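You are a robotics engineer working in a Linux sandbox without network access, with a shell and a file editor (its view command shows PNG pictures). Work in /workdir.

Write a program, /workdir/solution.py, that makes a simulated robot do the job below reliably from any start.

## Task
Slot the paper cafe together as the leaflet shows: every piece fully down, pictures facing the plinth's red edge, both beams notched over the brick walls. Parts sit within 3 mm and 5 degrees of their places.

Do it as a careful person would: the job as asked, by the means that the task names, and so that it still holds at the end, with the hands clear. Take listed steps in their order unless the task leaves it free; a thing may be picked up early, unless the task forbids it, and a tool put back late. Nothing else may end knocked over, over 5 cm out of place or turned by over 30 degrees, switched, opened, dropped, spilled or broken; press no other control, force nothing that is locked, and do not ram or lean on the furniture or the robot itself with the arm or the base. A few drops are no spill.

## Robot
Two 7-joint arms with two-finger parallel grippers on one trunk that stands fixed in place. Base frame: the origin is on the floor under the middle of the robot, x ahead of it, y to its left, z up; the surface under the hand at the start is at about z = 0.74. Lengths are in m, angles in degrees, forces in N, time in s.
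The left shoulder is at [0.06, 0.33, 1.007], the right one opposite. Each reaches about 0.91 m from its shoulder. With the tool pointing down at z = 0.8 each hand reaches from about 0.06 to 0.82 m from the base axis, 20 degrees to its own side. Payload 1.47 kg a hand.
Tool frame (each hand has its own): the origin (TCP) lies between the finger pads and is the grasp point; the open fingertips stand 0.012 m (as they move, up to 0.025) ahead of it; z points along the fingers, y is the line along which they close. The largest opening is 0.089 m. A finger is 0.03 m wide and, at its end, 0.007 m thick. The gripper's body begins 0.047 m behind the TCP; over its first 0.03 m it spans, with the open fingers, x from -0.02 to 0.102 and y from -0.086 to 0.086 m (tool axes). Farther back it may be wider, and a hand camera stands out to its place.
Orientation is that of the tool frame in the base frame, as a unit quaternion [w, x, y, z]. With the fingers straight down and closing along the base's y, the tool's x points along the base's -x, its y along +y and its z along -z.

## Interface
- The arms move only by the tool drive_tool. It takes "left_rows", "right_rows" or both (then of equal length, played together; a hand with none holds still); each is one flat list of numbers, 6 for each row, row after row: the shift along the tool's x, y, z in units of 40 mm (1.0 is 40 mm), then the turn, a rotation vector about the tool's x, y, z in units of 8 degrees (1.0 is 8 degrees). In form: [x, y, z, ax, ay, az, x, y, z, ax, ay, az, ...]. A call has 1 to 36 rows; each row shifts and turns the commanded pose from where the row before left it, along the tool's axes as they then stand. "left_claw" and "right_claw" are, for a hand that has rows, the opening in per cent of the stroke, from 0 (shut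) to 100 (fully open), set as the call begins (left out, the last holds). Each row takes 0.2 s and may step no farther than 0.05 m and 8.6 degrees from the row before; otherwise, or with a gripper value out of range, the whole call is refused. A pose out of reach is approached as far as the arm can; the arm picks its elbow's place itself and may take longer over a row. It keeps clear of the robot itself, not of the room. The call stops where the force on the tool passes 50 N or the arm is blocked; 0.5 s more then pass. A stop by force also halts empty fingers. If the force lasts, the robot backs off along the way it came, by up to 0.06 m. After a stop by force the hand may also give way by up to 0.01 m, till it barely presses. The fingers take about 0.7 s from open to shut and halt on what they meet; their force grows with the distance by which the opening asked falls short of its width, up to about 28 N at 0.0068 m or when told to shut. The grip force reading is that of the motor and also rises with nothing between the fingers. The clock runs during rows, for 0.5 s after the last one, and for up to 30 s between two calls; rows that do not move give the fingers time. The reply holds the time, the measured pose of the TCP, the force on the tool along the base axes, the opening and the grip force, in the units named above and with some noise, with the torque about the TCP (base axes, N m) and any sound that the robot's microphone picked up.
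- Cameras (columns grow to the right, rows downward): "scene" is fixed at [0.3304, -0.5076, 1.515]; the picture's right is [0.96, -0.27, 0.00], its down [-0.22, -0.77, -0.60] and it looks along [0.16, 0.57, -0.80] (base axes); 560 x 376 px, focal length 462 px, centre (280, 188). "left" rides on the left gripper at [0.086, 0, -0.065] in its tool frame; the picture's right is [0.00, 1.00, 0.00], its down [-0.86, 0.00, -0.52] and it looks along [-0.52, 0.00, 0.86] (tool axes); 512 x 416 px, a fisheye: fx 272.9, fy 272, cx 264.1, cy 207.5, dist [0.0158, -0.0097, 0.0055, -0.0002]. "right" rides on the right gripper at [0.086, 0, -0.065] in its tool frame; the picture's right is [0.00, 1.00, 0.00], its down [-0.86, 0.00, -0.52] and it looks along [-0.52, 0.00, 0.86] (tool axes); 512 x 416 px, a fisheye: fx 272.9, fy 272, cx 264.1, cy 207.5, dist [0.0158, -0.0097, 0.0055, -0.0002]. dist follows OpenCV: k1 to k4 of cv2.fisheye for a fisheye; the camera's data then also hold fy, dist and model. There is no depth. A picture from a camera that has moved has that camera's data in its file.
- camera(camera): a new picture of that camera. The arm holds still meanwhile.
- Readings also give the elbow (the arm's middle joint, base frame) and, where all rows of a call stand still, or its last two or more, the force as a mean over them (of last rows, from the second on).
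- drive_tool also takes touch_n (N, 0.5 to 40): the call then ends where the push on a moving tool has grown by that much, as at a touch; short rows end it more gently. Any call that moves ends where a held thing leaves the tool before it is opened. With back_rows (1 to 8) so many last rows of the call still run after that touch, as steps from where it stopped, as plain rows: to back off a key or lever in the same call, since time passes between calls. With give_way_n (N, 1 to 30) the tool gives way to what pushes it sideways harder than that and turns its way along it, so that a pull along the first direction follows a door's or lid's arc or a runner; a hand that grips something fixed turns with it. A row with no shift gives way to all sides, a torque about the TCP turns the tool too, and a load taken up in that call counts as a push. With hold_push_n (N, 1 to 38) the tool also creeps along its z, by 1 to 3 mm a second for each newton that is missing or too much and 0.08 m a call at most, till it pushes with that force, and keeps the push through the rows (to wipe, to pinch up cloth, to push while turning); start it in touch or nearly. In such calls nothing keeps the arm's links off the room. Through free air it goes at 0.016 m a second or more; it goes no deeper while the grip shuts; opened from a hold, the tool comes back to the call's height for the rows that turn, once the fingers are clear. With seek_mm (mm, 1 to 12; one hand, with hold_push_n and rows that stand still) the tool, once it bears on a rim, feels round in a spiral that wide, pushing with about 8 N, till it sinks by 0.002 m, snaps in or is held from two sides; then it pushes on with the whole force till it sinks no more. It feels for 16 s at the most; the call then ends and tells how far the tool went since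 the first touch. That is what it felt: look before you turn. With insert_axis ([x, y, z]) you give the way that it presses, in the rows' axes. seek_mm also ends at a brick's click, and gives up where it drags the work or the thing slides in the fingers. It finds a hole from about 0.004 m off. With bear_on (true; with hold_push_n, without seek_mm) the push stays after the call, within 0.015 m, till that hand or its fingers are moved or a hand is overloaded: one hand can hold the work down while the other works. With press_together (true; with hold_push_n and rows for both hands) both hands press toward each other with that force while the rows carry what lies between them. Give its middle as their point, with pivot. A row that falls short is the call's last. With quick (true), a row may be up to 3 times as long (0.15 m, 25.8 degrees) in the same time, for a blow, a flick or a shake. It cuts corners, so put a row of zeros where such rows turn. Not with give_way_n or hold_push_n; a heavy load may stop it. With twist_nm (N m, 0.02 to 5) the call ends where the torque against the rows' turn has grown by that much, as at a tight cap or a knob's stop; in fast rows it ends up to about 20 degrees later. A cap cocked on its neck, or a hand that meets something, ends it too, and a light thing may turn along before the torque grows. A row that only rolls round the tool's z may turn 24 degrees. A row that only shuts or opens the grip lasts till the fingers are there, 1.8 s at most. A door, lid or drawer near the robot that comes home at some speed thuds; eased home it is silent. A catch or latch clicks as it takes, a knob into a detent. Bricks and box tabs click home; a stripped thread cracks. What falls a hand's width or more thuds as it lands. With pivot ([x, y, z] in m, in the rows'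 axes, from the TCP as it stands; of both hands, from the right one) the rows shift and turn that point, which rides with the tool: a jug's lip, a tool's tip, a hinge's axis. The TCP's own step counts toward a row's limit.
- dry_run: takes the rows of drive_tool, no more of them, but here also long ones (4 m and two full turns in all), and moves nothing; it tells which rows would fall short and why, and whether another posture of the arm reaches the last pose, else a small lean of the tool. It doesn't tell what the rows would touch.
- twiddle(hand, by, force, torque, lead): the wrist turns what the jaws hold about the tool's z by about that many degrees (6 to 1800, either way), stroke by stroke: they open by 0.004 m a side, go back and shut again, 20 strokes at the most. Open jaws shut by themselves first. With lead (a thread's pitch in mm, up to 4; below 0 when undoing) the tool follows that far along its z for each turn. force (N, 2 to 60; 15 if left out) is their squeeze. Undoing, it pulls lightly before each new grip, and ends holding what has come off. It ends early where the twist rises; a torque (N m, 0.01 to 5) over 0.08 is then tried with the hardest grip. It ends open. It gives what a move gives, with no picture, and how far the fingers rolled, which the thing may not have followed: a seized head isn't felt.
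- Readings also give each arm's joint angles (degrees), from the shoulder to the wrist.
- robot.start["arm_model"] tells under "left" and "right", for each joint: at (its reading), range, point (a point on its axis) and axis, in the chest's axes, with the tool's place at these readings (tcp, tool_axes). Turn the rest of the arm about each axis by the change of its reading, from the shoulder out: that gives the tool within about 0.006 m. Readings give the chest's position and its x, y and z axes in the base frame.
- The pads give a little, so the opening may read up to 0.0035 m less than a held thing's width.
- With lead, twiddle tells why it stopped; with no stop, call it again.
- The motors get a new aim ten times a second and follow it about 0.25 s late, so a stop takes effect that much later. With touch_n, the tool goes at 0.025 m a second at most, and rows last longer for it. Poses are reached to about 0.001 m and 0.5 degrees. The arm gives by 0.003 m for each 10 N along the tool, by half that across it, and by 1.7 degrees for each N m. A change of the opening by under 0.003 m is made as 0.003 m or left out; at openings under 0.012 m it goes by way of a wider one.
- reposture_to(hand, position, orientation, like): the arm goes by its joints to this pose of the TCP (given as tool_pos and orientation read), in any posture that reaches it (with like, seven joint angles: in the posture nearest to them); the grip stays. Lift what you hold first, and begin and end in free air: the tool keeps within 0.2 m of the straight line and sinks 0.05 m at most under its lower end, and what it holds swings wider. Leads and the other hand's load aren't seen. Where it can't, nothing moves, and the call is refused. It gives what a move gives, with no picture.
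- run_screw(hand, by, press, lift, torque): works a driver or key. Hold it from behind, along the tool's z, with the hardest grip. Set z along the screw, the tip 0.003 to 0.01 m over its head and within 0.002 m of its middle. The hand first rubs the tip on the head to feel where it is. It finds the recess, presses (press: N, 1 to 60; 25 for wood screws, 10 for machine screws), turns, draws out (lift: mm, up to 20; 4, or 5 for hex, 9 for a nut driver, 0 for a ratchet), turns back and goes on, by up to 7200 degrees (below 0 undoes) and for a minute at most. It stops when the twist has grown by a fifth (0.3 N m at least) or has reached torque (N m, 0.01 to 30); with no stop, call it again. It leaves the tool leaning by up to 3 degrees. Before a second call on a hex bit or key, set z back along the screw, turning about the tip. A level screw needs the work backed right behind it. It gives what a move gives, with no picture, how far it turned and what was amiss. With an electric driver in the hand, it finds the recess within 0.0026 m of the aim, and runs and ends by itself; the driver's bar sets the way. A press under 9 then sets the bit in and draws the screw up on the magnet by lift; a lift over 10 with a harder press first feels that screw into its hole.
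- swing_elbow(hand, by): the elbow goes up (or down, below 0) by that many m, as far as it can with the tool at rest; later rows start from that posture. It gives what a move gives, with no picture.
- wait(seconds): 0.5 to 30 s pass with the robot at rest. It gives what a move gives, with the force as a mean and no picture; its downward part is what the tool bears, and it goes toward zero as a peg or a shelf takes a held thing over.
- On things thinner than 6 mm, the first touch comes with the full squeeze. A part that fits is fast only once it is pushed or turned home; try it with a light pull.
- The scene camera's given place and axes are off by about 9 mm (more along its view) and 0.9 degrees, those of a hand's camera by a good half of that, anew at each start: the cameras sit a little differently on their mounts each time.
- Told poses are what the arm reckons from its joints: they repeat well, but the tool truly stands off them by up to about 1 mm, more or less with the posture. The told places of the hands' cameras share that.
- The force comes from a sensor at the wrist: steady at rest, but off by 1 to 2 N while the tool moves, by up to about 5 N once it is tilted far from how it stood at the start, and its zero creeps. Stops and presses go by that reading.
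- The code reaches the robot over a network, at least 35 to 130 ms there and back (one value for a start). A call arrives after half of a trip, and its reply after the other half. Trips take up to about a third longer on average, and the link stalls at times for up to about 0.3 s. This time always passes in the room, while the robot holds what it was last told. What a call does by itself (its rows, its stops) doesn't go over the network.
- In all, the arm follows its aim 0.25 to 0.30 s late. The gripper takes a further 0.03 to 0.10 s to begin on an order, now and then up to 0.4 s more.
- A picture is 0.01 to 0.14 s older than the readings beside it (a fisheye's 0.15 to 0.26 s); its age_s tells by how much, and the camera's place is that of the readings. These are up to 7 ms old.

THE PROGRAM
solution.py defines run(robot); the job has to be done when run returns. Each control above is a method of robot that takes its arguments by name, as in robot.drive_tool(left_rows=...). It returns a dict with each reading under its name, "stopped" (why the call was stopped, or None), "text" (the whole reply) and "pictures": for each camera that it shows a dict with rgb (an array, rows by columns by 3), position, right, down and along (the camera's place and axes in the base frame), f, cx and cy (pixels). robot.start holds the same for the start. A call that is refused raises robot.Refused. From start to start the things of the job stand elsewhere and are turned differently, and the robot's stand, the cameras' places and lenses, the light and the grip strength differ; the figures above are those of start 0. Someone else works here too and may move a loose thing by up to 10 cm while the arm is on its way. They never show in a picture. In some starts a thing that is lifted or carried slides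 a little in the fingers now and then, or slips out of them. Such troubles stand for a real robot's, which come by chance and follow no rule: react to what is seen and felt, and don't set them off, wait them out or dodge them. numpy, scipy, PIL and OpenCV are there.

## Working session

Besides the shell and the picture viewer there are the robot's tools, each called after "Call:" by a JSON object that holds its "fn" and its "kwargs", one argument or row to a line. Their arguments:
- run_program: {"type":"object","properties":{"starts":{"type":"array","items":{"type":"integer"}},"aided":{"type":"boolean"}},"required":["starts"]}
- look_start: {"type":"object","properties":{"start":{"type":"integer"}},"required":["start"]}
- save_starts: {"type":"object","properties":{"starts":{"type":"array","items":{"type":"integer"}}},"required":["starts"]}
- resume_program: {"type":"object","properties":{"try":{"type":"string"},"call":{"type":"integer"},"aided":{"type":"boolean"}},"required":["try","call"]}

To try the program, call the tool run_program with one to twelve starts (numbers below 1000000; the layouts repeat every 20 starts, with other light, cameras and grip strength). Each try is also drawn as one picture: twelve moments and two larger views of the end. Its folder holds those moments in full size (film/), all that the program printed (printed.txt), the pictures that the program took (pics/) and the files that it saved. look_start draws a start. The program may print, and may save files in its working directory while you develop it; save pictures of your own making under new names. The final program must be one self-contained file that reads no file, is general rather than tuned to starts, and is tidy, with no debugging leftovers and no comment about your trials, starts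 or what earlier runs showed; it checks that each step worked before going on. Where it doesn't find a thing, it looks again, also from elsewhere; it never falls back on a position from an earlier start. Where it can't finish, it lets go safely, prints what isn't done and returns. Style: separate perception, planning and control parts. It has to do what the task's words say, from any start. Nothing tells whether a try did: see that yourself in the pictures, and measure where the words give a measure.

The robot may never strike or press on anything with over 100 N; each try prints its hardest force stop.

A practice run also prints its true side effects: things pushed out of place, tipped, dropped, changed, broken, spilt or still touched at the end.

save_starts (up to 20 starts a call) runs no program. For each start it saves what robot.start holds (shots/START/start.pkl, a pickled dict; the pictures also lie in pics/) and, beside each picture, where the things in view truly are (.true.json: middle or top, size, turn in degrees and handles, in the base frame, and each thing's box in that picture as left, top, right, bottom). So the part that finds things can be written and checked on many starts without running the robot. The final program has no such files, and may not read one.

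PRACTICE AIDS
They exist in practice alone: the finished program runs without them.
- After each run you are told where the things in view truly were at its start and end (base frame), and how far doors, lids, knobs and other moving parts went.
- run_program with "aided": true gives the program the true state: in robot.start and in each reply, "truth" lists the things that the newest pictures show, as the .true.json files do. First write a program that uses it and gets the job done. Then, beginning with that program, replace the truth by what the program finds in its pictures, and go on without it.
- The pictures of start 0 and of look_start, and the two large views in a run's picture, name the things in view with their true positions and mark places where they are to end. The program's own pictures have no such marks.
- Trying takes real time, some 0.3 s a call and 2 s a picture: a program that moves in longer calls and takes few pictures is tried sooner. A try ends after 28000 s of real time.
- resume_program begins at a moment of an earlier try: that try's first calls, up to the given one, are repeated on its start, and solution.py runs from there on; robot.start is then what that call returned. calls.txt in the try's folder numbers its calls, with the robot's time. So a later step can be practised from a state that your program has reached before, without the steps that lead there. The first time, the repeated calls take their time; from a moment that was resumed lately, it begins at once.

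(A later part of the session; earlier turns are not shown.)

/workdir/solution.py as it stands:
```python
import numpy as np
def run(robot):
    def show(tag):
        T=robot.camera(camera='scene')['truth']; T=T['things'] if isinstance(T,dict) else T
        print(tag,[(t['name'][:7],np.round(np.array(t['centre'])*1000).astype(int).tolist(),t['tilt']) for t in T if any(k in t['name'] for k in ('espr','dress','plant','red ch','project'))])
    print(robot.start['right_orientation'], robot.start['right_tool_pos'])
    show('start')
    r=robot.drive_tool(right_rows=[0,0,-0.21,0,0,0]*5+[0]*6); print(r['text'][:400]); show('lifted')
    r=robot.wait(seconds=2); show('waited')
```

View /workdir/view/a.png

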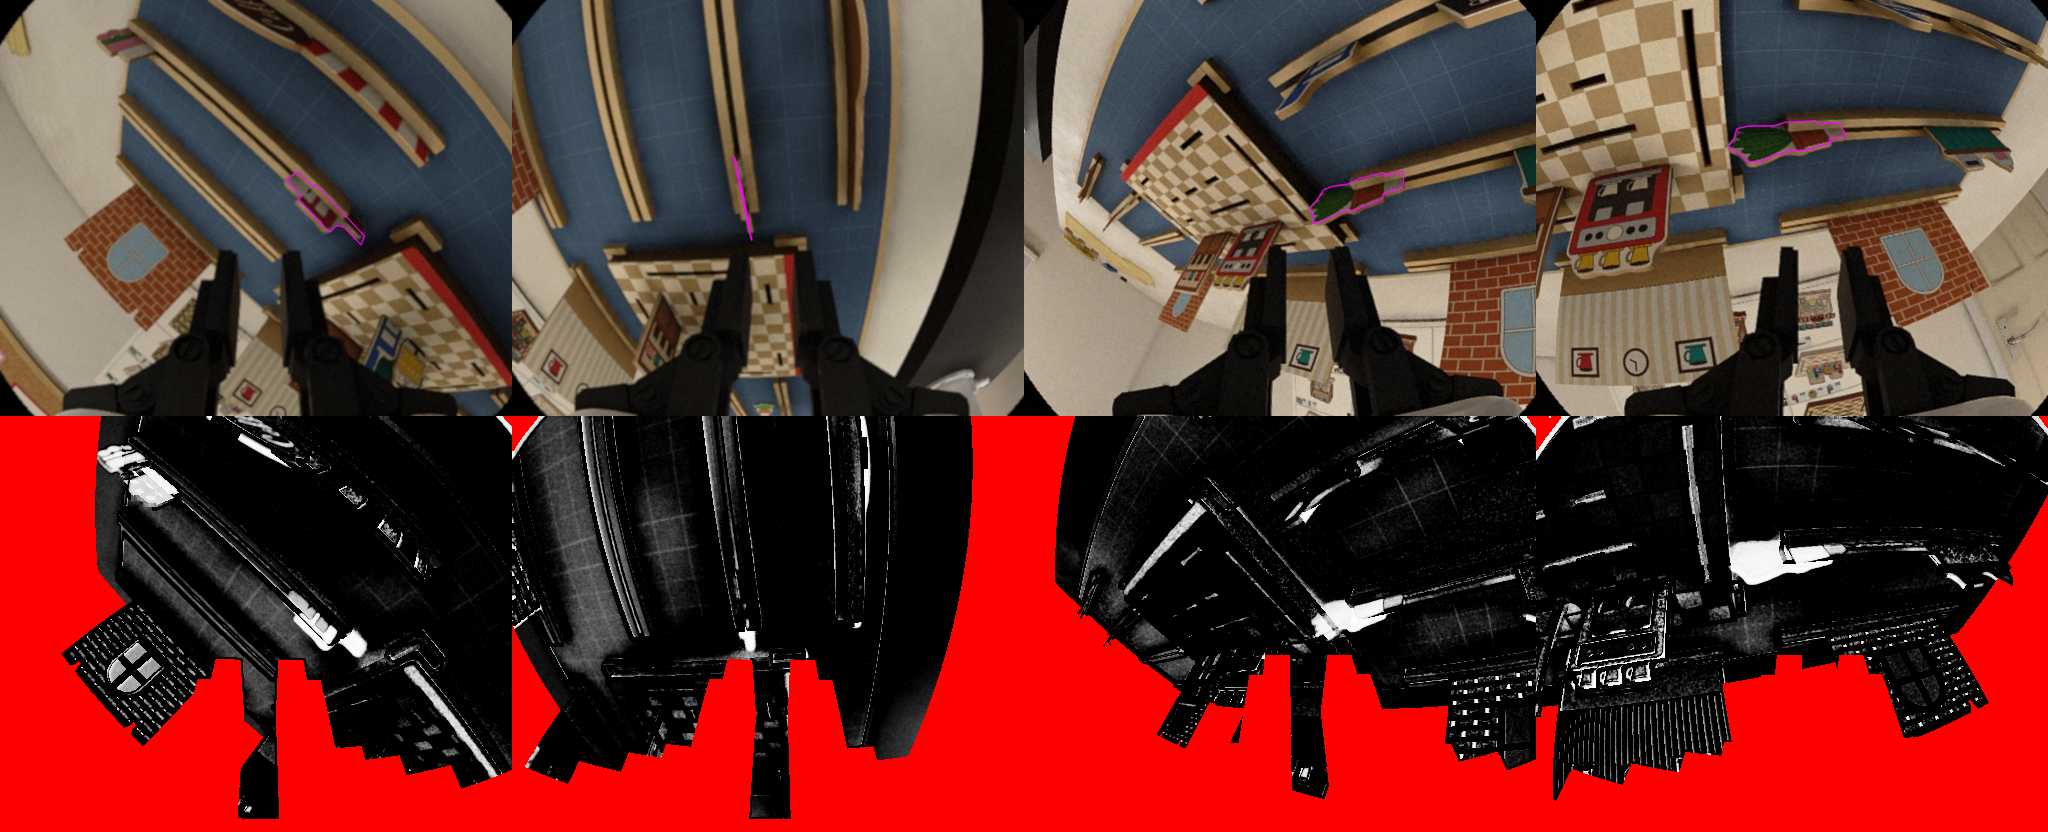

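```bash
cd /workdir; wc -l src/*; cat dev/mk.sh; cat src/1_geometry* src/2_kit*
```

```text
  125 src/1_geometry.py
  239 src/2_kit.py
  373 src/3_perception.py
  415 src/4_planning.py
  221 src/5_control.py
  465 src/6_job.py
 1838 total
#!/bin/bash
cd /workdir; cat src/[1-9]_*.py "$@" > solution.py; python -m pyflakes solution.py 2>/dev/null; python -c "import ast;ast.parse(open('solution.py').read())"
"""Slots the paper cafe together with two arms.

Lengths are in mm and angles in degrees. A pose is a 4x4 matrix; most functions also take stacks of them.
Unless named otherwise, poses are in the kit's frame: the origin is the middle of the plinth's top,
x points away from the red edge and z points up. In a piece's own frame the origin is the middle of
its foot, x points to the right of its picture, y up the picture and z out of it.

Parts: geometry, the kit, perception, planning, control, the job.
"""
import itertools
from collections import namedtuple
from functools import partial
from operator import attrgetter

import cv2
import numpy as np
from numpy.linalg import inv, norm
from scipy.optimize import least_squares
from scipy.spatial.transform import Rotation

RANDOM = np.random.default_rng(0)


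# ---------------------------------------------------------------------------------------------
# Geometry
# ---------------------------------------------------------------------------------------------

def vector(*parts):
    return np.stack(np.broadcast_arrays(*parts), -1).astype(float)


def unit(v):
    return v / (norm(v, axis=-1, keepdims=True) + 1e-12)


def frame(position=(0, 0, 0), turn=(0, 0, 0)):
    """Pose from a position and a rotation vector."""
    position, turn = np.broadcast_arrays(position, turn)
    pose = np.zeros(position.shape[:-1] + (4, 4))
    matrices = Rotation.from_rotvec(np.radians(turn).reshape(-1, 3)).as_matrix()
    pose[..., :3, :3] = matrices.reshape(position.shape[:-1] + (3, 3))
    pose[..., :3, 3] = position
    pose[..., 3, 3] = 1
    return pose


def shift(x=0, y=0, z=0):
    return frame(vector(x, y, z))


def spin(x=0, y=0, z=0):
    return frame(turn=vector(x, y, z))


def nudge(six):
    return frame(six[..., :3], six[..., 3:])


def six_of(pose):
    """Position and rotation vector of a pose: the inverse of nudge."""
    turn = Rotation.from_matrix(pose[..., :3, :3].reshape(-1, 3, 3)).as_rotvec(degrees=True)
    return np.concatenate([pose[..., :3, 3], turn.reshape(pose.shape[:-2] + (3,))], -1)


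def apart(a, b):
    """Distance and angle between poses."""
    six = six_of(inv(a) @ b)
    return norm(six[..., :3], axis=-1), norm(six[..., 3:], axis=-1)


def level(pose):
    """A small move without its lift and tilt."""
    return nudge(six_of(pose) * (1, 1, 0, 0, 0, 1))


def carry(pose, points):
    return np.asarray(points) @ np.swapaxes(pose[..., :3, :3], -1, -2) + pose[..., None, :3, 3]


def combinations(*values):
    return np.array(list(itertools.product(*values)), float).T


DOWN, UP = spin(y=180), np.array([0, 0, 1.0])
COMPASS = spin(z=np.arange(0, 360, 30))[:, :3, 0]

Solid = namedtuple('Solid', 'pose half paint', defaults=[None])


def box(x, y, z, paint=None):
    """Solid that spans three ranges. Its paint is a colour or a function of points in the solid."""
    low, high = np.sort([x, y, z], axis=1).T
    return Solid(frame((low + high) / 2), (high - low) / 2, paint)


def moved(pose, solids, grown=0):
    return [Solid(pose @ solid.pose, solid.half + grown, solid.paint) for solid in solids]


def gaps(poses, movers, obstacles, far=40):
    """Separation (pose, mover, obstacle) between boxes by their separating axes, capped at far."""
    a, half_a = poses[:, None] @ np.array([s.pose for s in movers]), np.array([s.half for s in movers])
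    b, half_b = np.array([s.pose for s in obstacles]), np.array([s.half for s in obstacles])
    extent_a = (abs(a[..., :3, :3]) @ half_a[:, :, None])[..., 0]
    extent_b = (abs(b[:, :3, :3]) @ half_b[:, :, None])[..., 0]
    between = a[:, :, None, :3, 3] - b[:, :3, 3]
    result = np.minimum((abs(between) - extent_a[:, :, None] - extent_b).max(-1), far)
    n, i, j = np.nonzero(result < far)
    axes_a, axes_b = np.swapaxes(a[n, i, :3, :3], 1, 2), np.swapaxes(b[j, :3, :3], 1, 2)
    crossed = np.cross(axes_a[:, :, None], axes_b[:, None]).reshape(-1, 9, 3)
    crossed = np.where(norm(crossed, axis=-1, keepdims=True) > 1e-3, unit(crossed), axes_a[:, :1])
    axes = np.concatenate([axes_a, axes_b, crossed], 1)
    spans = (abs(axes @ between[n, i, j, :, None]) - abs(axes @ a[n, i, :3, :3]) @ half_a[i, :, None]
             - abs(axes @ b[j, :3, :3]) @ half_b[j, :, None])
    result[n, i, j] = np.minimum(spans.max((1, 2)), far)
    return result


def strike(solid, origins, rays):
    """Where rays enter a solid: the distance (infinite for a miss) and the point in the solid's frame."""
    axes = solid.pose[:3, :3]
    start, along = (origins - solid.pose[:3, 3]) @ axes, rays @ axes + 1e-9
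    middle, spread = -start / along, solid.half / abs(along)
    enter, leave = (middle - spread).max(-1), (middle + spread).min(-1)
    return np.where((enter < leave) & (enter > 0), enter, np.inf), start + enter[..., None] * along


# ---------------------------------------------------------------------------------------------
# The kit: what the pieces look like, where the leaflet puts them, and the board that holds them
# ---------------------------------------------------------------------------------------------

WHITE, GREY, BLACK, CREAM = (176, 168, 151), (146, 146, 141), (38, 36, 33), (172, 155, 116)
RED, PINK, PLUM, YELLOW, ORANGE = (140, 45, 41), (172, 98, 108), (140, 66, 82), (172, 135, 41), (135, 62, 38)
GREEN, TEAL, BLUE, SKY = (62, 99, 50), (40, 90, 82), (52, 71, 110), (122, 146, 158)
BROWN, TAN, UMBER, BRICK = (92, 55, 38), (118, 82, 46), (56, 40, 32), (140, 68, 36)
KRAFT, MAT, TILE, SAND = (160, 132, 90), (51, 67, 84), (198, 184, 154), (152, 126, 84)

THICKNESS, TAB_DEPTH, NOTCH_DEPTH, SQUARE = 3, 12, 10, 15
LEAN = 3  # the most that a slot or a rail lets a piece lean
BOARD_TOP, TABLE_TOP = -16, -27
RAILS = [(x, side * 222, 98) for x in (-110, -45, 30, 120) for side in (1, -1)] + [(127, 0, 80)]
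STANDING = spin(z=-90) @ spin(x=90)


def rect(colour, left, right, bottom, top):
    return colour, [(left, bottom), (right, bottom), (right, top), (left, top)]


def oval(colour, x, y, across, up=None):
    angles = np.radians(np.arange(0, 360, 15))
    return colour, vector(x + across * np.cos(angles), y + (up or across) * np.sin(angles))


def mug(colour, x, y):
    return colour, [(x - 4.5, y), (x + 4.5, y), (x + 3.4, y + 1.5), (x + 4.4, y + 9.5), (x - 4.4, y + 9.5),
                    (x - 3.4, y + 1.5)]


def mirrored(points):
    return [(-x, y) for x, y in points]


def symmetric(right_half):
    return right_half + mirrored(right_half[::-1])


def notch(x, mouth, floor):
    lead = (mouth + floor) / 2
    return [(x + 4.5, mouth), (x + 2, lead), (x + 2, floor), (x - 2, floor), (x - 2, lead), (x - 4.5, mouth)]


class Artwork:
    """A cutout's outline and print as a picture, and weighted samples of it for matching."""
    SCALE = 4

    def __init__(self, tab, outline, shapes, both_sides=False):
        self.tab, self.both_sides = tab, both_sides
        self.width, self.height = 2 * max(abs(x) for x, _ in outline), max(y for _, y in outline)
        if tab:
            outline = [(1.5 - tab / 2, 0), (tab / 2 - 1.5, 0), (tab / 2, 2), (tab / 2, TAB_DEPTH), *outline,
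                       (-tab / 2, TAB_DEPTH), (-tab / 2, 2)]
        size = int(self.height * self.SCALE) + 1, int(self.width * self.SCALE) + 1
        self.picture, self.mask = np.full(size + (3,), WHITE, np.uint8), np.zeros(size, np.uint8)
        for canvas, layers in ((self.picture, shapes), (self.mask, [(1, outline)])):
            for colour, points in layers:
                corners = np.round(np.add(points, (self.width / 2, 0)) * self.SCALE).astype(np.int32)
                cv2.fillPoly(canvas, [corners], colour)
        rows, columns = np.nonzero(self.mask)
        self.points = vector(columns / self.SCALE - self.width / 2, rows / self.SCALE, 0)
        self.centre, self.balance = shift(y=self.height / 2), self.points.mean(0, keepdims=True)
        faces = (-THICKNESS / 2, THICKNESS / 2)
        self.solids = [box((-self.width / 2, self.width / 2), (TAB_DEPTH * bool(tab), self.height), faces)]
        if tab:
            self.solids.append(box((-tab / 2, tab / 2), (0, TAB_DEPTH), faces))
        self.drawn = box((-self.width / 2, self.width / 2), (0, self.height), faces, self.paint)
        self.rough, self.fine = self.swatch(140, 2.0, 0, 0), self.swatch(1300, 0.6, 3, 1.5)
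        contour = cv2.findContours(self.mask, cv2.RETR_EXTERNAL, cv2.CHAIN_APPROX_NONE)[0][0][:, 0] / self.SCALE
        contour = contour[::len(contour) // 40]
        self.rim = np.r_[vector(contour[:, 0] - self.width / 2, contour[:, 1], 0), self.rough.points[::8]]

    def paint(self, points):
        rows, columns = ((points[:, 1::-1] + (self.height / 2, self.width / 2)) * self.SCALE).astype(int).T
        printed = (abs(points[:, 2]) if self.both_sides else points[:, 2]) > THICKNESS / 2 - 0.01
        colours = np.where(printed[:, None], self.picture[rows, columns], KRAFT)
        return np.where(self.mask[rows, columns, None], colours, np.nan)

    def swatch(self, count, blur, edge_bias, margin):
        """Samples that crowd round the print's edges. Those in the margin lie just outside the cutout."""
        pad = round(margin * self.SCALE)
        mask, picture = np.pad(self.mask, pad), np.pad(self.picture, ((pad, pad), (pad, pad), (0, 0)), 'edge')
        picture = cv2.GaussianBlur(np.float32(picture), (0, 0), blur * self.SCALE)
        contrast = cv2.morphologyEx(mask * (picture.mean(-1) + 100), cv2.MORPH_GRADIENT, np.ones((7, 7)))
        rows, columns = np.nonzero(cv2.dilate(mask, np.ones((2 * pad + 1, 2 * pad + 1))))
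        odds = np.cumsum(1 + edge_bias * np.minimum(contrast[rows, columns] / 60, 1))
        chosen = np.searchsorted(odds, (np.arange(count) + RANDOM.random(count)) * odds[-1] / count)
        rows, columns = rows[chosen], columns[chosen]
        front = picture[rows, columns]
        back = front if self.both_sides else np.broadcast_to(KRAFT, front.shape)
        points = vector(columns - pad, rows - pad, 0) / self.SCALE - (self.width / 2, 0, 0)
        return Swatch(points, np.float32([back, front]), mask[rows, columns] > 0, THICKNESS / 2, blur > 1)


Swatch = namedtuple('Swatch', 'points colours inside relief soft')


def chair(colour, facing):
    turned = list if facing > 0 else mirrored
    outline = [(12.3, 12), (12.6, 35), (3, 36), (-2, 40), (-2.2, 54), (-12.3, 54), (-12.3, 12)]
    bars = [(-11, -3, 37, 52.7), (-11, -7.8, 12, 37), (7.8, 10.8, 12, 29), (-11, 12, 28.3, 34), (-8, 8, 17.8, 20.2)]
    return Artwork(16, turned(outline)[::facing], [(colour, turned(rect(colour, *bar)[1])) for bar in bars]
                   + [rect(BROWN, -3.5, 3.5, 12, 13.2)])


def brick_wall():
    courses = [(row, 12 + 8 * row) for row in range(13)]
    return Artwork(80, symmetric([(60, 12), (60, 112), *notch(40, 112, 102)]), [
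        rect(CREAM, -60, 60, 12, 112),
        *(rect(BRICK, x + 0.6, x + 15.4, y + 0.4, y + 7.2) for row, y in courses
          for x in range(-64 - row % 2 * 8, 64, 16)),
        rect(WHITE, -22.2, 22.2, 37.5, 74), oval(WHITE, 0, 74, 22.2), rect(SKY, -20.2, 20.2, 39.5, 74),
        oval(SKY, 0, 74, 20.2), rect(WHITE, -0.8, 0.8, 39, 95), rect(WHITE, -21, 21, 65.8, 67.4)], True)


def cafe_pieces():
    """The pieces in the leaflet's order, each with its place on the plinth."""
    beam = [*notch(80, 0, NOTCH_DEPTH)[::-1], (91, 0), (91, 27)]
    flags = (RED, YELLOW, TEAL, PINK, RED, YELLOW, RED, PINK, TEAL, YELLOW, RED)
    blooms = ((-13.2, 33), (-4.4, 35), (4.6, 32), (13, 33.8))
    espresso = Artwork(34, symmetric([(25.5, 12), (25.5, 61), (19.5, 66), (18.5, 72)]), [
        rect(RED, -24.4, 24.4, 12, 61.6), rect(GREY, -20, 20, 47.6, 58.6), rect(BLACK, -17, 17, 18, 44),
        rect(GREY, -20, 20, 14.6, 18), oval(WHITE, 0, 53.2, 3.7),
        *(oval(BLACK, x, 53.2, 2.2) for x in (-14, -8, 8, 14)), *(mug(WHITE, x, 18.6) for x in (-9, 8.4)),
        *(rect(GREY, x - 4.4, x + 4.4, 36.4, 44) for x in (-8.7, 8.7)),
        *(mug(YELLOW, x, 61.6) for x in (-14, -1, 12))])
    dresser = Artwork(40, symmetric([(26.5, 12), (26.5, 79)]), [
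        rect(BROWN, -25.3, 25.3, 12, 77.4), rect(CREAM, -21, 21, 56.4, 73), rect(CREAM, -21, 21, 37.4, 54),
        rect(TAN, -21, -1.8, 14.6, 33.4), rect(TAN, 1.8, 21, 14.6, 33.4),
        mug(RED, -14, 56.6), mug(TEAL, 0, 56.6), mug(PINK, 13.4, 56.6),
        *(rect(UMBER, x - 4.4, x + 4.4, 37.4, 48.4) for x in (-13.5, 0.4, 13.4))])
    counter = Artwork(56, [(38, 12), (38, 34), (40, 36), (40, 41), (33, 44), (31.5, 53.5), (11, 53.5), (9, 45),
                           (2, 42), (-5, 44), (-9, 52), (-18, 59), (-27, 53), (-32, 44), (-40, 41), (-40, 36),
                           (-38, 34), (-38, 12)], [
        oval(GREY, -18.3, 40, 12, 15), rect(PINK, -26.4, -10, 41, 48), rect(GREY, 11.8, 31.2, 40, 52),
        rect(BLACK, 14.6, 28.2, 47, 50.4), rect(TEAL, -36.7, 36.7, 12, 36), rect(BROWN, -39.4, 39.4, 36, 40)])
    plant = Artwork(14.5, symmetric([(11, 12), (13.8, 30), (12, 37), (15.5, 52), (15, 58), (6, 61), (1, 65)]), [
        (GREEN, symmetric([(4.5, 31), (10, 39), (14, 49), (14.3, 56), (9, 56), (7, 59.5), (3, 59), (1, 63.5)])),
        (ORANGE, symmetric([(9.5, 12), (11, 28), (12.3, 28), (12.3, 31.5)]))])
    table = Artwork(20, symmetric([(14.5, 12), (18.5, 19), (16.5, 39), (13, 43), (12.5, 49.5)]), [
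        rect(BLACK, -13, 13, 11.6, 14), rect(BLACK, -1.7, 1.7, 14, 19), (YELLOW, symmetric([(17.2, 19), (15.5, 38)])),
        *(oval(CREAM, x, y, 1.1) for x in (-10.2, -3.4, 3.4, 10.2) for y in (24, 32)),
        rect(UMBER, -11.5, -2.5, 47, 48), rect(UMBER, 2.5, 11.5, 47, 48)])
    flowers = Artwork(28, symmetric([(19.5, 12), (19.5, 35), (17, 38.7), (4, 40)]), [
        *(oval(GREEN, x, 25.8, 4.8, 4.2) for x, _ in blooms), rect(PLUM, -18, 18, 12, 23),
        *(oval(PINK, x, y, 4.4) for x, y in blooms), *(oval(YELLOW, x, y, 1.4) for x, y in blooms)])
    chalkboard = Artwork(22, symmetric([(15.5, 12), (12, 48.5)]), [
        (BROWN, symmetric([(14.3, 12), (11, 47)])), (BLACK, symmetric([(14, 14), (11.2, 44.5)])),
        mug(WHITE, -0.7, 30.5), *(rect(GREY, -8.2, x, y, y + 1.2) for x, y in ((6, 17), (4.4, 21), (3.4, 25)))])
    striped = Artwork(100, symmetric([(74, 12), (74, 112)]), [
        *(rect(CREAM, x, x + 4.8, 40, 112) for x in range(-75, 75, 10)), rect(TAN, -74, 74, 12, 40),
        *(rect(colour, x - size, x + size, 97 - size, 93 + size) for x in (-44, 44)
          for colour, size in ((UMBER, 13), (WHITE, 11.2))),
        rect(TEAL, -50.5, -40, 88.5, 100.5), rect(RED, 37.5, 48, 88.5, 100.5),
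        oval(UMBER, 0, 96, 10), oval(WHITE, 0, 96, 8.4)])
    bunting = Artwork(0, symmetric(beam), [
        rect(SKY, -91, 91, 0, 27),
        *((colour, [(x - 6, 23.2), (x + 6, 23.2), (x, 6)]) for colour, x in zip(flags, range(-70, 71, 14)))], True)
    awning = Artwork(0, symmetric(beam + [(28.5, 27), (22, 33), (12, 36.8), (4, 38)]), [
        *(rect(RED, x, x + 9.8, 0, 27) for x in range(-95, 95, 20)), oval(UMBER, 0, 22, 29, 15)])
    bricks, tabbed, notched = brick_wall(), -TAB_DEPTH, 100 - 2 * NOTCH_DEPTH
    return [Piece(name, art, frame((x, y, z), (0, 0, yaw)) @ STANDING) for name, art, x, y, z, yaw in (
        ('espresso machine', espresso, 36, 36, tabbed, 0), ('dresser', dresser, 36, -34, tabbed, 0),
        ('pot plant', plant, 9, -52, tabbed, 0), ('counter', counter, 9, 20, tabbed, 0),
        ('blue chair', chair(BLUE, -1), -19, -37, tabbed, 0), ('round table', table, -19, -2, tabbed, 0),
        ('red chair', chair(RED, 1), -19, 33, tabbed, 0),
        ('flower box', flowers, -52, 50, tabbed, 0), ('chalkboard', chalkboard, -52, -54, tabbed, 0),
        ('striped wall', striped, 64, 0, tabbed, 0),
        ('left brick wall', bricks, 0, 80, tabbed, 90), ('right brick wall', bricks, 0, -80, tabbed, -90),
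        ('bunting beam', bunting, 40, 0, notched, 0), ('awning beam', awning, -40, 0, notched, 0))]


class Piece:
    """A cutout: its seat, its pose (None while that is unknown) and where it was last known to be."""

    def __init__(self, name, art, seat):
        self.name, self.art, self.seat = name, art, seat
        self.seats = [seat, seat @ spin(y=180)] if art.both_sides else [seat]
        self.depth = TAB_DEPTH if art.tab else 2 * NOTCH_DEPTH
        self.slot = moved(seat, [box((-art.tab / 2, art.tab / 2), (0, TAB_DEPTH + 2), (-2, 2))])[0]
        self.pose, self.last_seen, self.attempts = None, seat[:3, 3], 0

    def lose(self, pose):
        self.pose, self.last_seen = None, (pose @ self.art.centre)[:3, 3]

    def nearest_seat(self):
        return min(self.seats, key=lambda seat: apart(seat, self.pose)[1])

    def near_seat(self, pose, distance, angle):
        """Whether, at a pose, both ends of its foot are so near their places and it is turned by less than the angle."""
        if pose is None:
            return False
        ends = shift(np.array([-0.5, 0.5]) * self.art.width)
        off, turned = apart(np.array(self.seats)[:, None] @ ends, pose @ ends)
        return ((off < distance) & (turned < angle)).all(-1).any()

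    def in_slot(self):
        return self.near_seat(self.pose, 7, 9)

    def seated(self):
        """Fully down in its place. The lean that a slot then allows is within the job's limits."""
        return self.near_seat(self.pose, 2.2, 4.5)

    def in_rail(self):
        x, y, z = self.pose[:3, 3]
        standing = self.pose[2, 1] > 0.98 and abs(self.pose[0, 2]) > 0.98 and abs(z - BOARD_TOP) < 3
        return standing and any(abs(x - rail_x) < 5 and abs(y - rail_y) < half for rail_x, rail_y, half in RAILS)

    def upright(self):
        """Its pose without the slight lean that the play of a rail or a slot allows."""
        normal, rim = self.pose[:3, 2], carry(self.pose, self.art.rim)
        lean, foot = np.degrees(np.arcsin(np.clip(normal[2], -1, 1))), rim[rim[:, 2].argmin()]
        return frame(foot, unit(np.cross(UP, normal)) * lean * (abs(lean) < 9)) @ frame(-foot) @ self.pose


def kit_solids(pieces):
    """The plinth, the board with its rails and brackets, and the table."""
    def floor(points):
        light = np.floor(points[:, :2] / SQUARE).sum(-1, keepdims=True) % 2 == 0
        colours = np.where(points[:, :1] < -66, RED, np.where(light, TILE, SAND))
        colours[points[:, 2] < 7.99] = UMBER
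        colours[distance_to([piece.slot for piece in pieces], points * (1, 1, 0)) < 0] = BLACK
        return colours

    solids = [box((-75, 75), (-92, 92), (BOARD_TOP, 0), floor),
              box((-140, 150), (-325, 325), (BOARD_TOP - 1, BOARD_TOP), MAT),
              box((-145, 155), (-330, 330), (TABLE_TOP, BOARD_TOP - 0.1), KRAFT)]
    for (x, y, half), side in itertools.product(RAILS, (1, -1)):
        solids.append(box((x + 2 * side, x + 8 * side), (y - half, y + half), (BOARD_TOP, -5), KRAFT))
    for x, y in itertools.product((1, -1), (1, -1)):
        solids.append(box((58 * x, 81 * x), (75 * y, 98 * y), (BOARD_TOP, -8), KRAFT))
    return solids


TABLE = box((-600, 600), (-700, 700), (TABLE_TOP - 40, TABLE_TOP))
LEAFLET = box((235, 600), (-400, 400), (TABLE_TOP, 250))
```

```bash
cd /workdir; cat src/3_perception* | head -520
```

```text
# ---------------------------------------------------------------------------------------------
# Perception: pictures are compared with a model of the scene
# ---------------------------------------------------------------------------------------------

OPPONENT = np.float32([[1 / 3, 1, 0.5], [1 / 3, -1, 0.5], [1 / 3, 0, -1]])
PIECE_TOLERANCE, SCENE_TOLERANCE = np.float32([0.24, 0.14, 0.14]), np.float32([0.25, 0.07, 0.08])
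SHADE, HUE_LIMIT = np.float32([1, -0.1, -0.05]), 0.06


def tones(rgb):
    """Log brightness and two log hues, so that light and shade only add a constant."""
    return np.log(np.asarray(rgb, np.float32) + 40) @ OPPONENT


def mismatch(difference, tolerance):
    """From 0 for equal tones to 1 for unrelated ones."""
    squared = np.square(difference) @ tolerance ** -2
    return squared / (squared + 1)


class View:
    """A picture with its lens, the camera's pose, and what is known to lie before that camera."""

    def __init__(self, picture):
        self.rgb = np.asarray(picture['rgb'], np.float32)
        self.focal = np.float32([picture['f'], picture.get('fy', picture['f'])])
        self.centre = np.float32([picture['cx'], picture['cy']])
        self.fisheye = picture.get('model') == 'fisheye'
        self.distortion = np.float32([*picture['dist'][::-1], 1]) if self.fisheye else None
        axes = Rotation.from_matrix(np.column_stack([picture[key] for key in ('right', 'down', 'along')]))
        self.told = frame(np.multiply(picture['position'], 1000), axes.as_rotvec(degrees=True))
        self.pose = self.told
        self.tones = [tones(cv2.GaussianBlur(self.rgb, (0, 0), blur)) for blur in (0.5, 2.2)]
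        self.lit = self.tones[1][..., 0] > np.log(42)
        self.depth = np.float32(1e5) * self.lit
        self.novelty = np.full(self.depth.shape, 0.7, np.float32)

    def pixels(self, points):
        """Projects points that are given in the camera's frame."""
        radius = np.hypot(points[..., 0], points[..., 1]) + 1e-6
        if self.fisheye:
            angle = np.arctan2(radius, points[..., 2])
            scale = angle * np.polyval(self.distortion, angle * angle) / radius
        else:
            scale = 1 / np.maximum(points[..., 2], 1e-3)
        return points[..., :2] * scale[..., None] * self.focal + self.centre

    def rays(self, pixels):
        """Directions, in the fisheye camera's frame, of pixels."""
        plane = (pixels - self.centre) / self.focal
        radius = angle = norm(plane, axis=-1, keepdims=True) + 1e-9
        for _ in range(3):
            angle = radius / np.polyval(self.distortion, angle * angle)
        return np.concatenate([plane / radius * np.sin(angle), np.cos(angle)], -1)

    def expect(self, scenery, hands):
        """Draws the known scene to learn what it hides and which pixels it does not explain."""
        height, width = self.depth.shape
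        rays = self.rays(vector(*np.meshgrid(range(width), range(height)))).reshape(-1, 3) @ self.pose[:3, :3].T
        depth, colours, faces, upward = render([TABLE, *scenery, *hands], self.pose[:3, 3], rays)
        seen, expected, known = self.tones[0].reshape(-1, 3), tones(colours), np.isfinite(colours[:, 0])
        cast = np.median((seen - expected)[known & upward], 0) if (known & upward).sum() > 1000 else 0
        self.tones = [image - np.float32(cast) for image in self.tones]
        seen = self.tones[0].reshape(-1, 3)
        for face in np.unique(faces[known & ~upward]):
            pixels = np.nonzero(faces == face)[0]
            expected[pixels] += np.clip(np.median(seen[pixels] - expected[pixels], 0), (-1, -0.1, -0.1), (0.2, 0.2, 0.2))
        spots = self.pose[:3, 3] + depth[:, None] * rays
        table = ~known & (abs(spots - (0, 0, TABLE_TOP)) < (210, 400, 0.1)).all(-1)
        expected[~known] = np.median(seen[table], 0) if table.any() else tones(WHITE)
        seen, expected = self.tones[0], expected.reshape(height, width, 3)
        shadowed = tones(0.55 * np.maximum(np.exp(expected @ inv(OPPONENT)) - 40, 0))
        low, high = cv2.erode(expected, np.ones((5, 5))), cv2.dilate(expected, np.ones((5, 5)))
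        depth_of_shadow = np.clip((low - seen)[..., :1] / np.maximum((expected - shadowed)[..., :1], 0.01), 0, 1)
        seen = seen + depth_of_shadow * (expected - shadowed)
        excess = seen - np.clip(seen, low - np.float32([0.03, 0.03, 0.03]), high + np.float32([0.05, 0.03, 0.03]))
        contrast = cv2.morphologyEx(self.tones[0][..., 0], cv2.MORPH_GRADIENT, np.ones((7, 7)))
        edges = ((high - low)[..., 0] > 0.2) & (cv2.erode(known.reshape(height, width) * 1.0, np.ones((5, 5))) > 0)
        missing = np.clip(1 - 3 * contrast / np.clip((high - low)[..., 0], 1e-3, 0.4), 0, 1) * edges
        self.novelty = np.maximum(mismatch(excess, SCENE_TOLERANCE), missing)
        chequer = (abs(spots - (4, 0, 0)) < (66, 87, 0.01)).all(-1)
        landmarks = edges.ravel() & ~chequer & (abs(spots[:, :2]) < (90, 130)).all(-1)
        self.misfit = self.novelty.ravel()[landmarks].sum() / (landmarks.sum() + 500)
        self.depth = np.float32(depth.reshape(height, width)) * self.lit
        self.familiar = (known | table).reshape(height, width)


def lookup(image, pixels, how=cv2.INTER_LINEAR):
    return cv2.remap(image, np.ascontiguousarray(pixels, np.float32), None, how)


def render(solids, origin, rays):
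    """For each ray: how far it goes, the colour (NaN if unpainted) and number of the face it meets,
    and whether that face looks up."""
    depth, colours = np.full(len(rays), 1e6), np.full((len(rays), 3), np.nan)
    faces, upward = np.zeros(len(rays), int), np.zeros(len(rays), bool)
    for number, solid in enumerate(solids):
        towards = solid.pose[:3, 3] - origin
        beyond = towards @ towards - solid.half @ solid.half
        near = np.nonzero(rays @ towards > (np.sqrt(beyond) if beyond > 0 else -np.inf))[0]
        distance, points = strike(solid, origin, rays[near])
        hit = distance < depth[near]
        near, distance, points = near[hit], distance[hit], points[hit]
        paint = np.nan if solid.paint is None else solid.paint
        if callable(paint):
            paint = paint(points * 0.9999)
            hit = np.isfinite(paint[:, 0])
            near, distance, points, paint = near[hit], distance[hit], points[hit], paint[hit]
        axis = (abs(points) - solid.half).argmax(-1)
        depth[near], colours[near], faces[near] = distance, paint, 3 * number + axis
        upward[near] = abs(solid.pose[2, axis]) > 0.9
    return depth, colours, faces, upward


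def overlay(swatch, poses, view):
    """Lays a swatch over a picture at each pose. For each sample: its pixel, its share of the picture (a full
    view from 200 mm counts as one), its tones, and by how much the pixel's tones differ, shade aside."""
    seen = inv(view.pose) @ poses
    facing = -(seen[:, :3, 2] * seen[:, :3, 3]).sum(-1)
    spots = carry(np.float32(seen @ shift(z=np.sign(facing) * swatch.relief)), np.float32(swatch.points))
    pixels, distance = view.pixels(spots), np.sqrt(np.square(spots) @ np.ones(3, np.float32))
    area = np.float32(abs(facing)[:, None] / len(swatch.points)) / distance * (200 / np.maximum(distance, 150)) ** 2
    area *= lookup(view.depth, pixels, cv2.INTER_NEAREST) > distance - 1.5
    expected = tones(swatch.colours)[(facing > 0).astype(int)]
    difference = lookup(view.tones[swatch.soft], pixels) - expected
    inner = (area * swatch.inside)[:, None]
    shade = inner @ difference / (inner.sum(-1, keepdims=True) + 1e-9)
    light = shade[..., :1] * SHADE
    return pixels, area, expected, difference - light - np.clip(shade - light, -HUE_LIMIT, HUE_LIMIT)


def weigh(swatch, poses, views, presumption=0):
    """For each pose: by how much the swatch explains the pixels it covers better than the known scene does,
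    and stands out from those around it. A presumption that the thing is there discounts the known scene."""
    gain = np.zeros(len(poses))
    for view, first in itertools.product(views, range(0, len(poses), 400)):
        pixels, area, _, difference = overlay(swatch, poses[first:first + 400], view)
        wrong, novelty = mismatch(difference, PIECE_TOLERANCE), np.maximum(lookup(view.novelty, pixels), presumption)
        gain[first:first + 400] += (area * np.where(swatch.inside, novelty - wrong, wrong - 0.55)).sum(-1)
    return gain


class Sighting(namedtuple('Sighting', 'pose gain cover likeness')):
    """A fitted pose. Cover tells how much of the thing shows, likeness how well that agrees with its model."""

    def sure(self, least_cover=0.06, least_likeness=0.58):
        return self.likeness > least_likeness and self.gain > 0.06 * self.cover and self.cover > least_cover


def likeness(area, inside, expected, difference):
    """A print is judged by its correlation with the picture, a plain face by its evenness and its outline."""
    inner, outer = (area * part / (area @ part + 1e-9) for part in (inside, ~inside))
    drawn = (expected - inner @ expected) / PIECE_TOLERANCE
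    seen, wrong = drawn + difference / PIECE_TOLERANCE, mismatch(difference, PIECE_TOLERANCE)
    shared, pattern, scatter = (inner @ (a * b).sum(-1) for a, b in ((drawn, seen), (drawn, drawn), (seen, seen)))
    return shared / np.sqrt(pattern * scatter) if pattern > 0.3 else 0.35 + (outer - inner) @ wrong


def sighting(swatch, pose, views, gain):
    overlays = [[part[0] for part in overlay(swatch, pose[None], view)[1:]] for view in views]
    cover = np.array([area @ swatch.inside for area, _, _ in overlays]) + 1e-9
    alike = [likeness(area, swatch.inside, *rest) for area, *rest in overlays]
    return Sighting(pose, gain, cover.sum(), np.average(alike, weights=cover))


def climb(score, poses, spread, pivot, rounds, brood, keep):
    """Improves the best few poses by ever smaller random steps about a pivot. Returns them, best first."""
    scores = score(poses)
    best = np.argsort(-scores)[:keep]
    poses, scores = poses[best], scores[best]
    rows = np.arange(len(poses))
    for scale in np.geomspace(1, 0.1, rounds):
        steps = RANDOM.normal(size=(len(poses), brood, 6)) * spread * scale
        trials = poses[:, None] @ pivot @ nudge(steps * (RANDOM.random(steps.shape) < 0.7)) @ inv(pivot)
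        tried = score(trials.reshape(-1, 4, 4)).reshape(len(poses), brood)
        winners = tried.argmax(1)
        better = tried[rows, winners] > scores
        poses[better], scores[better] = trials[rows, winners][better], tried[rows, winners][better]
    return poses[np.argsort(-scores)]


def distance_to(solids, points):
    """Distance of points from the nearest solid, negative inside it."""
    nearest = np.full(points.shape[:-1], 50, np.float32)
    for solid in solids:
        beyond = abs(carry(np.float32(inv(solid.pose)), points)) - np.float32(solid.half)
        nearest = np.minimum(nearest, np.maximum(np.maximum(beyond[..., 0], beyond[..., 1]), beyond[..., 2]))
    return nearest


class Matcher:
    """Scores poses of one cutout in some views, less a penalty for those that it can hardly be in."""

    def __init__(self, art, views, penalty, presumption):
        self.art, self.views, self.penalty, self.presumption = art, views, penalty, presumption

    def score(self, swatch, poses):
        return weigh(swatch, poses, self.views, self.presumption) - len(self.views) * self.penalty(poses)

    def rough(self, poses):
        return self.score(self.art.rough, poses)

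    def fine(self, poses):
        return self.score(self.art.fine, poses)

    def polish(self, poses, freedom, pivot):
        """The best of some roughly right poses, fitted closely along the free axes."""
        spread = np.array([1, 1, 1, 2, 2, 1.5]) * (np.asarray(freedom) > 0)
        poses = climb(self.fine, poses, 1.5 * spread, pivot, 8, 16, 4)
        poses = climb(self.fine, poses, 0.7 * spread, pivot, 12, 30, 1)
        return sighting(self.art.fine, poses[0], self.views, self.fine(poses)[0])


def find_near(art, views, guesses, doubt, pivot=np.eye(4), slack=1):
    """Doubt tells how far the guesses may be off along and about each axis of the pivot, slack times that at most."""
    guesses, doubt = np.reshape(guesses, (-1, 4, 4)), np.array(doubt)
    to_first = inv(guesses[0] @ pivot)
    spanned = six_of(to_first @ guesses @ pivot)

    def out_of_bounds(poses):
        offsets = six_of(to_first @ poses @ pivot)
        excess = np.maximum(spanned.min(0) - offsets, offsets - spanned.max(0)) - slack * doubt - 0.2
        return 0.1 * np.maximum(excess, 0).sum(-1)

    matcher = Matcher(art, views, out_of_bounds, 0.6)
    steps = nudge(RANDOM.uniform(-1, 1, (800 // len(guesses), 1, 6)) * doubt)
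    poses = (guesses @ pivot @ steps @ inv(pivot)).reshape(-1, 4, 4)
    poses = climb(matcher.rough, poses, np.minimum(doubt / 2, 4), pivot, 6, 16, 12)
    return matcher.polish(np.concatenate([guesses, poses]), doubt, pivot)


def find_in_rails(art, views, taken):
    """The cutout stands in a rail, beside the solids that are already taken."""
    def overleaning(poses):
        return 0.1 * np.maximum(np.degrees(abs(poses[:, 2, 2])) - LEAN - 1, 0)

    places = np.array([shift(x, y + along, BOARD_TOP) @ STANDING for x, y, half in RAILS
                       for along in np.arange(-half, half, 3)])
    places = places[distance_to(taken, carry(places, art.rough.points)).min(-1) > 0]
    matcher, freedom = Matcher(art, views, overleaning, 0.6), np.array([2, 0, 0, 2, 0, 0])
    return matcher.polish(climb(matcher.rough, places, freedom, np.eye(4), 4, 10, 24), freedom, np.eye(4))


def unrest(art, poses, supports, slots):
    """How far poses are from resting on the supports, or in a slot, without sinking in or toppling."""
    points = carry(np.float32(poses), np.float32(art.rim))
    distance, lowered = distance_to(supports, points), distance_to(supports, points - np.float32(2 * UP))
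    in_slot = distance_to(slots, points) < 1
    distance[in_slot], lowered[in_slot] = THICKNESS / 2, 0
    clear, sunk = np.maximum(distance - 2.5, 0), np.clip(1.2 - distance, 0, 3).mean(-1)
    afloat = (clear + 5 * np.maximum(lowered - distance + 1, 0)).min(-1)
    spread = (points - carry(poses, art.balance)) @ np.float32(COMPASS.T)
    toppling = -(spread - 6 * clear[..., None]).max(1).min(-1) * ~in_slot.any(-1)
    return 0.15 * sunk + 0.008 * np.minimum(afloat, 20) + 0.003 * np.clip(toppling - 3, 0, 30)


def find_anywhere(art, views, supports, slots, around, radius, hints=()):
    """The cutout may lie in any pose within the radius of a place. Hints are poses that are worth trying."""
    matcher = Matcher(art, views, lambda poses: unrest(art, poses, supports, slots), 0)
    centre, size = art.centre, max(art.width, art.height)
    middles = likely_spots(views, around, radius, size, 9000)
    poses = frame(middles, Rotation.random(len(middles), RANDOM).as_rotvec(degrees=True))
    heading, flip, *slope = RANDOM.uniform((0, 0, -12, -12), (360, 2, 12, 12), (len(middles) // 3, 4)).T
    poses[::3] = frame(middles[::3], vector(*slope, 0)) @ spin(z=heading) @ spin(y=180 * np.floor(flip))
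    poses[1::3] = frame(middles[1::3], vector(*slope, 0)) @ spin(z=heading) @ STANDING
    spread = np.array([size / 10 + 3, size / 10 + 3, 4, 12, 12, 12])
    poses = climb(matcher.rough, poses @ inv(centre), spread, centre, 8, 8, 240)
    poses = distinct(climb(matcher.rough, poses, spread / 2, centre, 8, 16, 60), centre, 6)
    flip, roll = combinations((0, 180), range(0, 360, 90))
    poses = np.array([*poses, *hints])[:, None] @ centre @ spin(y=flip) @ spin(z=roll) @ inv(centre)
    poses = distinct(climb(matcher.rough, poses.reshape(-1, 4, 4), spread * 0.6, centre, 14, 16, 56), centre, 6)
    return max((matcher.polish(pose[None], np.ones(6), centre) for pose in [*poses, *hints]), key=attrgetter('gain'))


def likely_spots(views, around, radius, size, count):
    """Random spots, most of them where every view shows something unexplained."""
    steps = np.arange(-radius, radius, 4.0)
    x, y, z = np.meshgrid(around[0] + steps, around[1] + steps, np.arange(TABLE_TOP, 115, 4.0), indexing='ij')
    spots = vector(x, y, z).reshape(len(steps), -1, 3)
    votes = np.zeros(spots.shape[:2])
    for view in views:
        seen = carry(inv(view.pose), spots)
        pixels = view.pixels(seen)
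        in_sight = lookup(view.depth, pixels, cv2.INTER_NEAREST) > norm(seen, axis=-1)
        votes += in_sight * (lookup(cv2.GaussianBlur(view.novelty, (0, 0), size / 12), pixels) - 0.1)
    odds = np.maximum(votes.ravel(), 1e-3) ** 4
    return spots.reshape(-1, 3)[RANDOM.choice(len(odds), count, p=odds / odds.sum())]


def distinct(poses, centre, count):
    kept = [poses[0]]
    for pose in poses:
        distance, angle = apart(np.array(kept) @ centre, pose @ centre)
        if len(kept) < count and ((distance > 8) | (angle > 25)).all():
            kept.append(pose)
    return np.array(kept)


def kit_swatch(solids):
    """Samples of the bare kit as it looks from above, smoothed so that the chequer does not show."""
    x, y = np.meshgrid(np.arange(-140, 151, 2.0), np.arange(-326, 327, 2.0))
    spots = vector(x, y, -1e5).reshape(-1, 3)
    depth, colours, _, _ = render(solids, np.array([0, 0, 1e5]), unit(spots))
    spots = unit(spots) * depth[:, None] + (0, 0, 1e5)
    colours = cv2.GaussianBlur(colours.reshape(x.shape + (3,)), (0, 0), 1.5).reshape(-1, 3)
    odds = np.where((abs(spots[:, :2]) < (90, 107)).all(-1), 4.0, 1.0)
    chosen = RANDOM.choice(len(spots), 700, p=odds / odds.sum())
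    return Swatch(spots[chosen], np.float32([colours[chosen]] * 2), np.ones(len(chosen), bool), 0, True)


def find_kit(swatch, views, guess, reach, turn):
    """The kit's pose within reach and turn of a guess, in the frame that the views are given in."""
    count = int(np.clip(reach * reach * turn / 400, 300, 30000))
    poses = guess @ nudge(RANDOM.uniform(-1, 1, (count, 6)) * (reach, reach, 0, 0, 0, turn))
    sparse = swatch._replace(points=swatch.points[:150], colours=swatch.colours[:, :150], inside=swatch.inside[:150])
    for samples, spread, effort in ((sparse, (15, 15, 0, 0, 0, 6), (6, 12, 80)), (swatch, (6, 6, 3, 0, 0, 2), (12, 20, 5))):
        poses = climb(lambda tried: weigh(samples, tried, views), poses, np.array(spread), np.eye(4), *effort)
    return sighting(swatch, poses[0], views, weigh(swatch, poses[:1], views)[0])


def chequer_corners(view, kit, reach):
    """The chequer's corners (on the plinth, in the picture) within reach of where the kit's pose puts them."""
    grain, half, slack = 0.4, 11, int(reach / 0.4)
    signs = np.sign(np.arange(-half, half + 1, dtype=np.float32))
    template = cv2.GaussianBlur(np.outer(signs, signs), (0, 0), 1.5)
    steps = np.arange(-half - slack, half + slack + 1) * grain
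    patch, to_camera = vector(*np.meshgrid(steps, steps, indexing='ij'), 0), inv(view.pose) @ kit
    grey, corners, found = view.rgb.mean(-1), [], []
    for i, j in itertools.product(range(-4, 5), range(-5, 6)):
        corner = vector(i, j, 0) * SQUARE
        scores = cv2.matchTemplate(lookup(grey, view.pixels(carry(to_camera, patch + corner))),
                                   template * (-1) ** (i + j), cv2.TM_CCOEFF_NORMED)
        a, b = np.unravel_index(scores.argmax(), scores.shape)
        if scores[a, b] > 0.88 and 0 < min(a, b) and max(a, b) < 2 * slack:
            offset = vector(a + summit(*scores[a - 1:a + 2, b]), b + summit(*scores[a, b - 1:b + 2]), slack)
            corners.append(corner)
            found.append(corner + (offset - slack) * grain)
    return np.reshape(corners, (-1, 3)), view.pixels(carry(to_camera, np.reshape(found, (-1, 3))))


def summit(before, middle, after):
    return 0.5 * (before - after) / (before - 2 * middle + after - 1e-9)


def fit_plinth(view, kit, doubt, reach):
    """The kit's pose refined on the chequer's corners, or None if too few of them show."""
    for slack in (reach, 1.6):
        corners, pixels = chequer_corners(view, kit, slack)
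        if len(corners) < 8:
            return None

        def residuals(steps):
            errors = view.pixels(carry(inv(view.pose) @ kit @ nudge(steps * doubt), corners)) - pixels
            return np.r_[errors.ravel() / 0.2, steps]

        fit = least_squares(residuals, np.zeros(6), loss='soft_l1')
        kit = kit @ nudge(fit.x * doubt)
    return kit if np.median(abs(fit.fun)) < 1.5 else None


def calibrate(mount, kit, sightings):
    """A camera's pose on its hand and the kit's pose, from tool poses and the kit as seen at each."""
    def solution(x):
        return mount @ nudge(x[:6]), kit @ nudge(np.r_[x[6:9], 0, 0, x[9]])

    def residuals(x):
        camera, plinth = solution(x)
        errors = six_of(np.array([inv(plinth) @ tool @ camera @ seen for tool, seen in sightings]))
        return np.r_[(errors / (0.25, 0.25, 0.25, 0.15, 0.15, 0.08)).ravel(), x[:6] / (6, 6, 6, 0.7, 0.7, 0.7)]

    return solution(least_squares(residuals, np.zeros(10), loss='soft_l1', f_scale=2).x)
```

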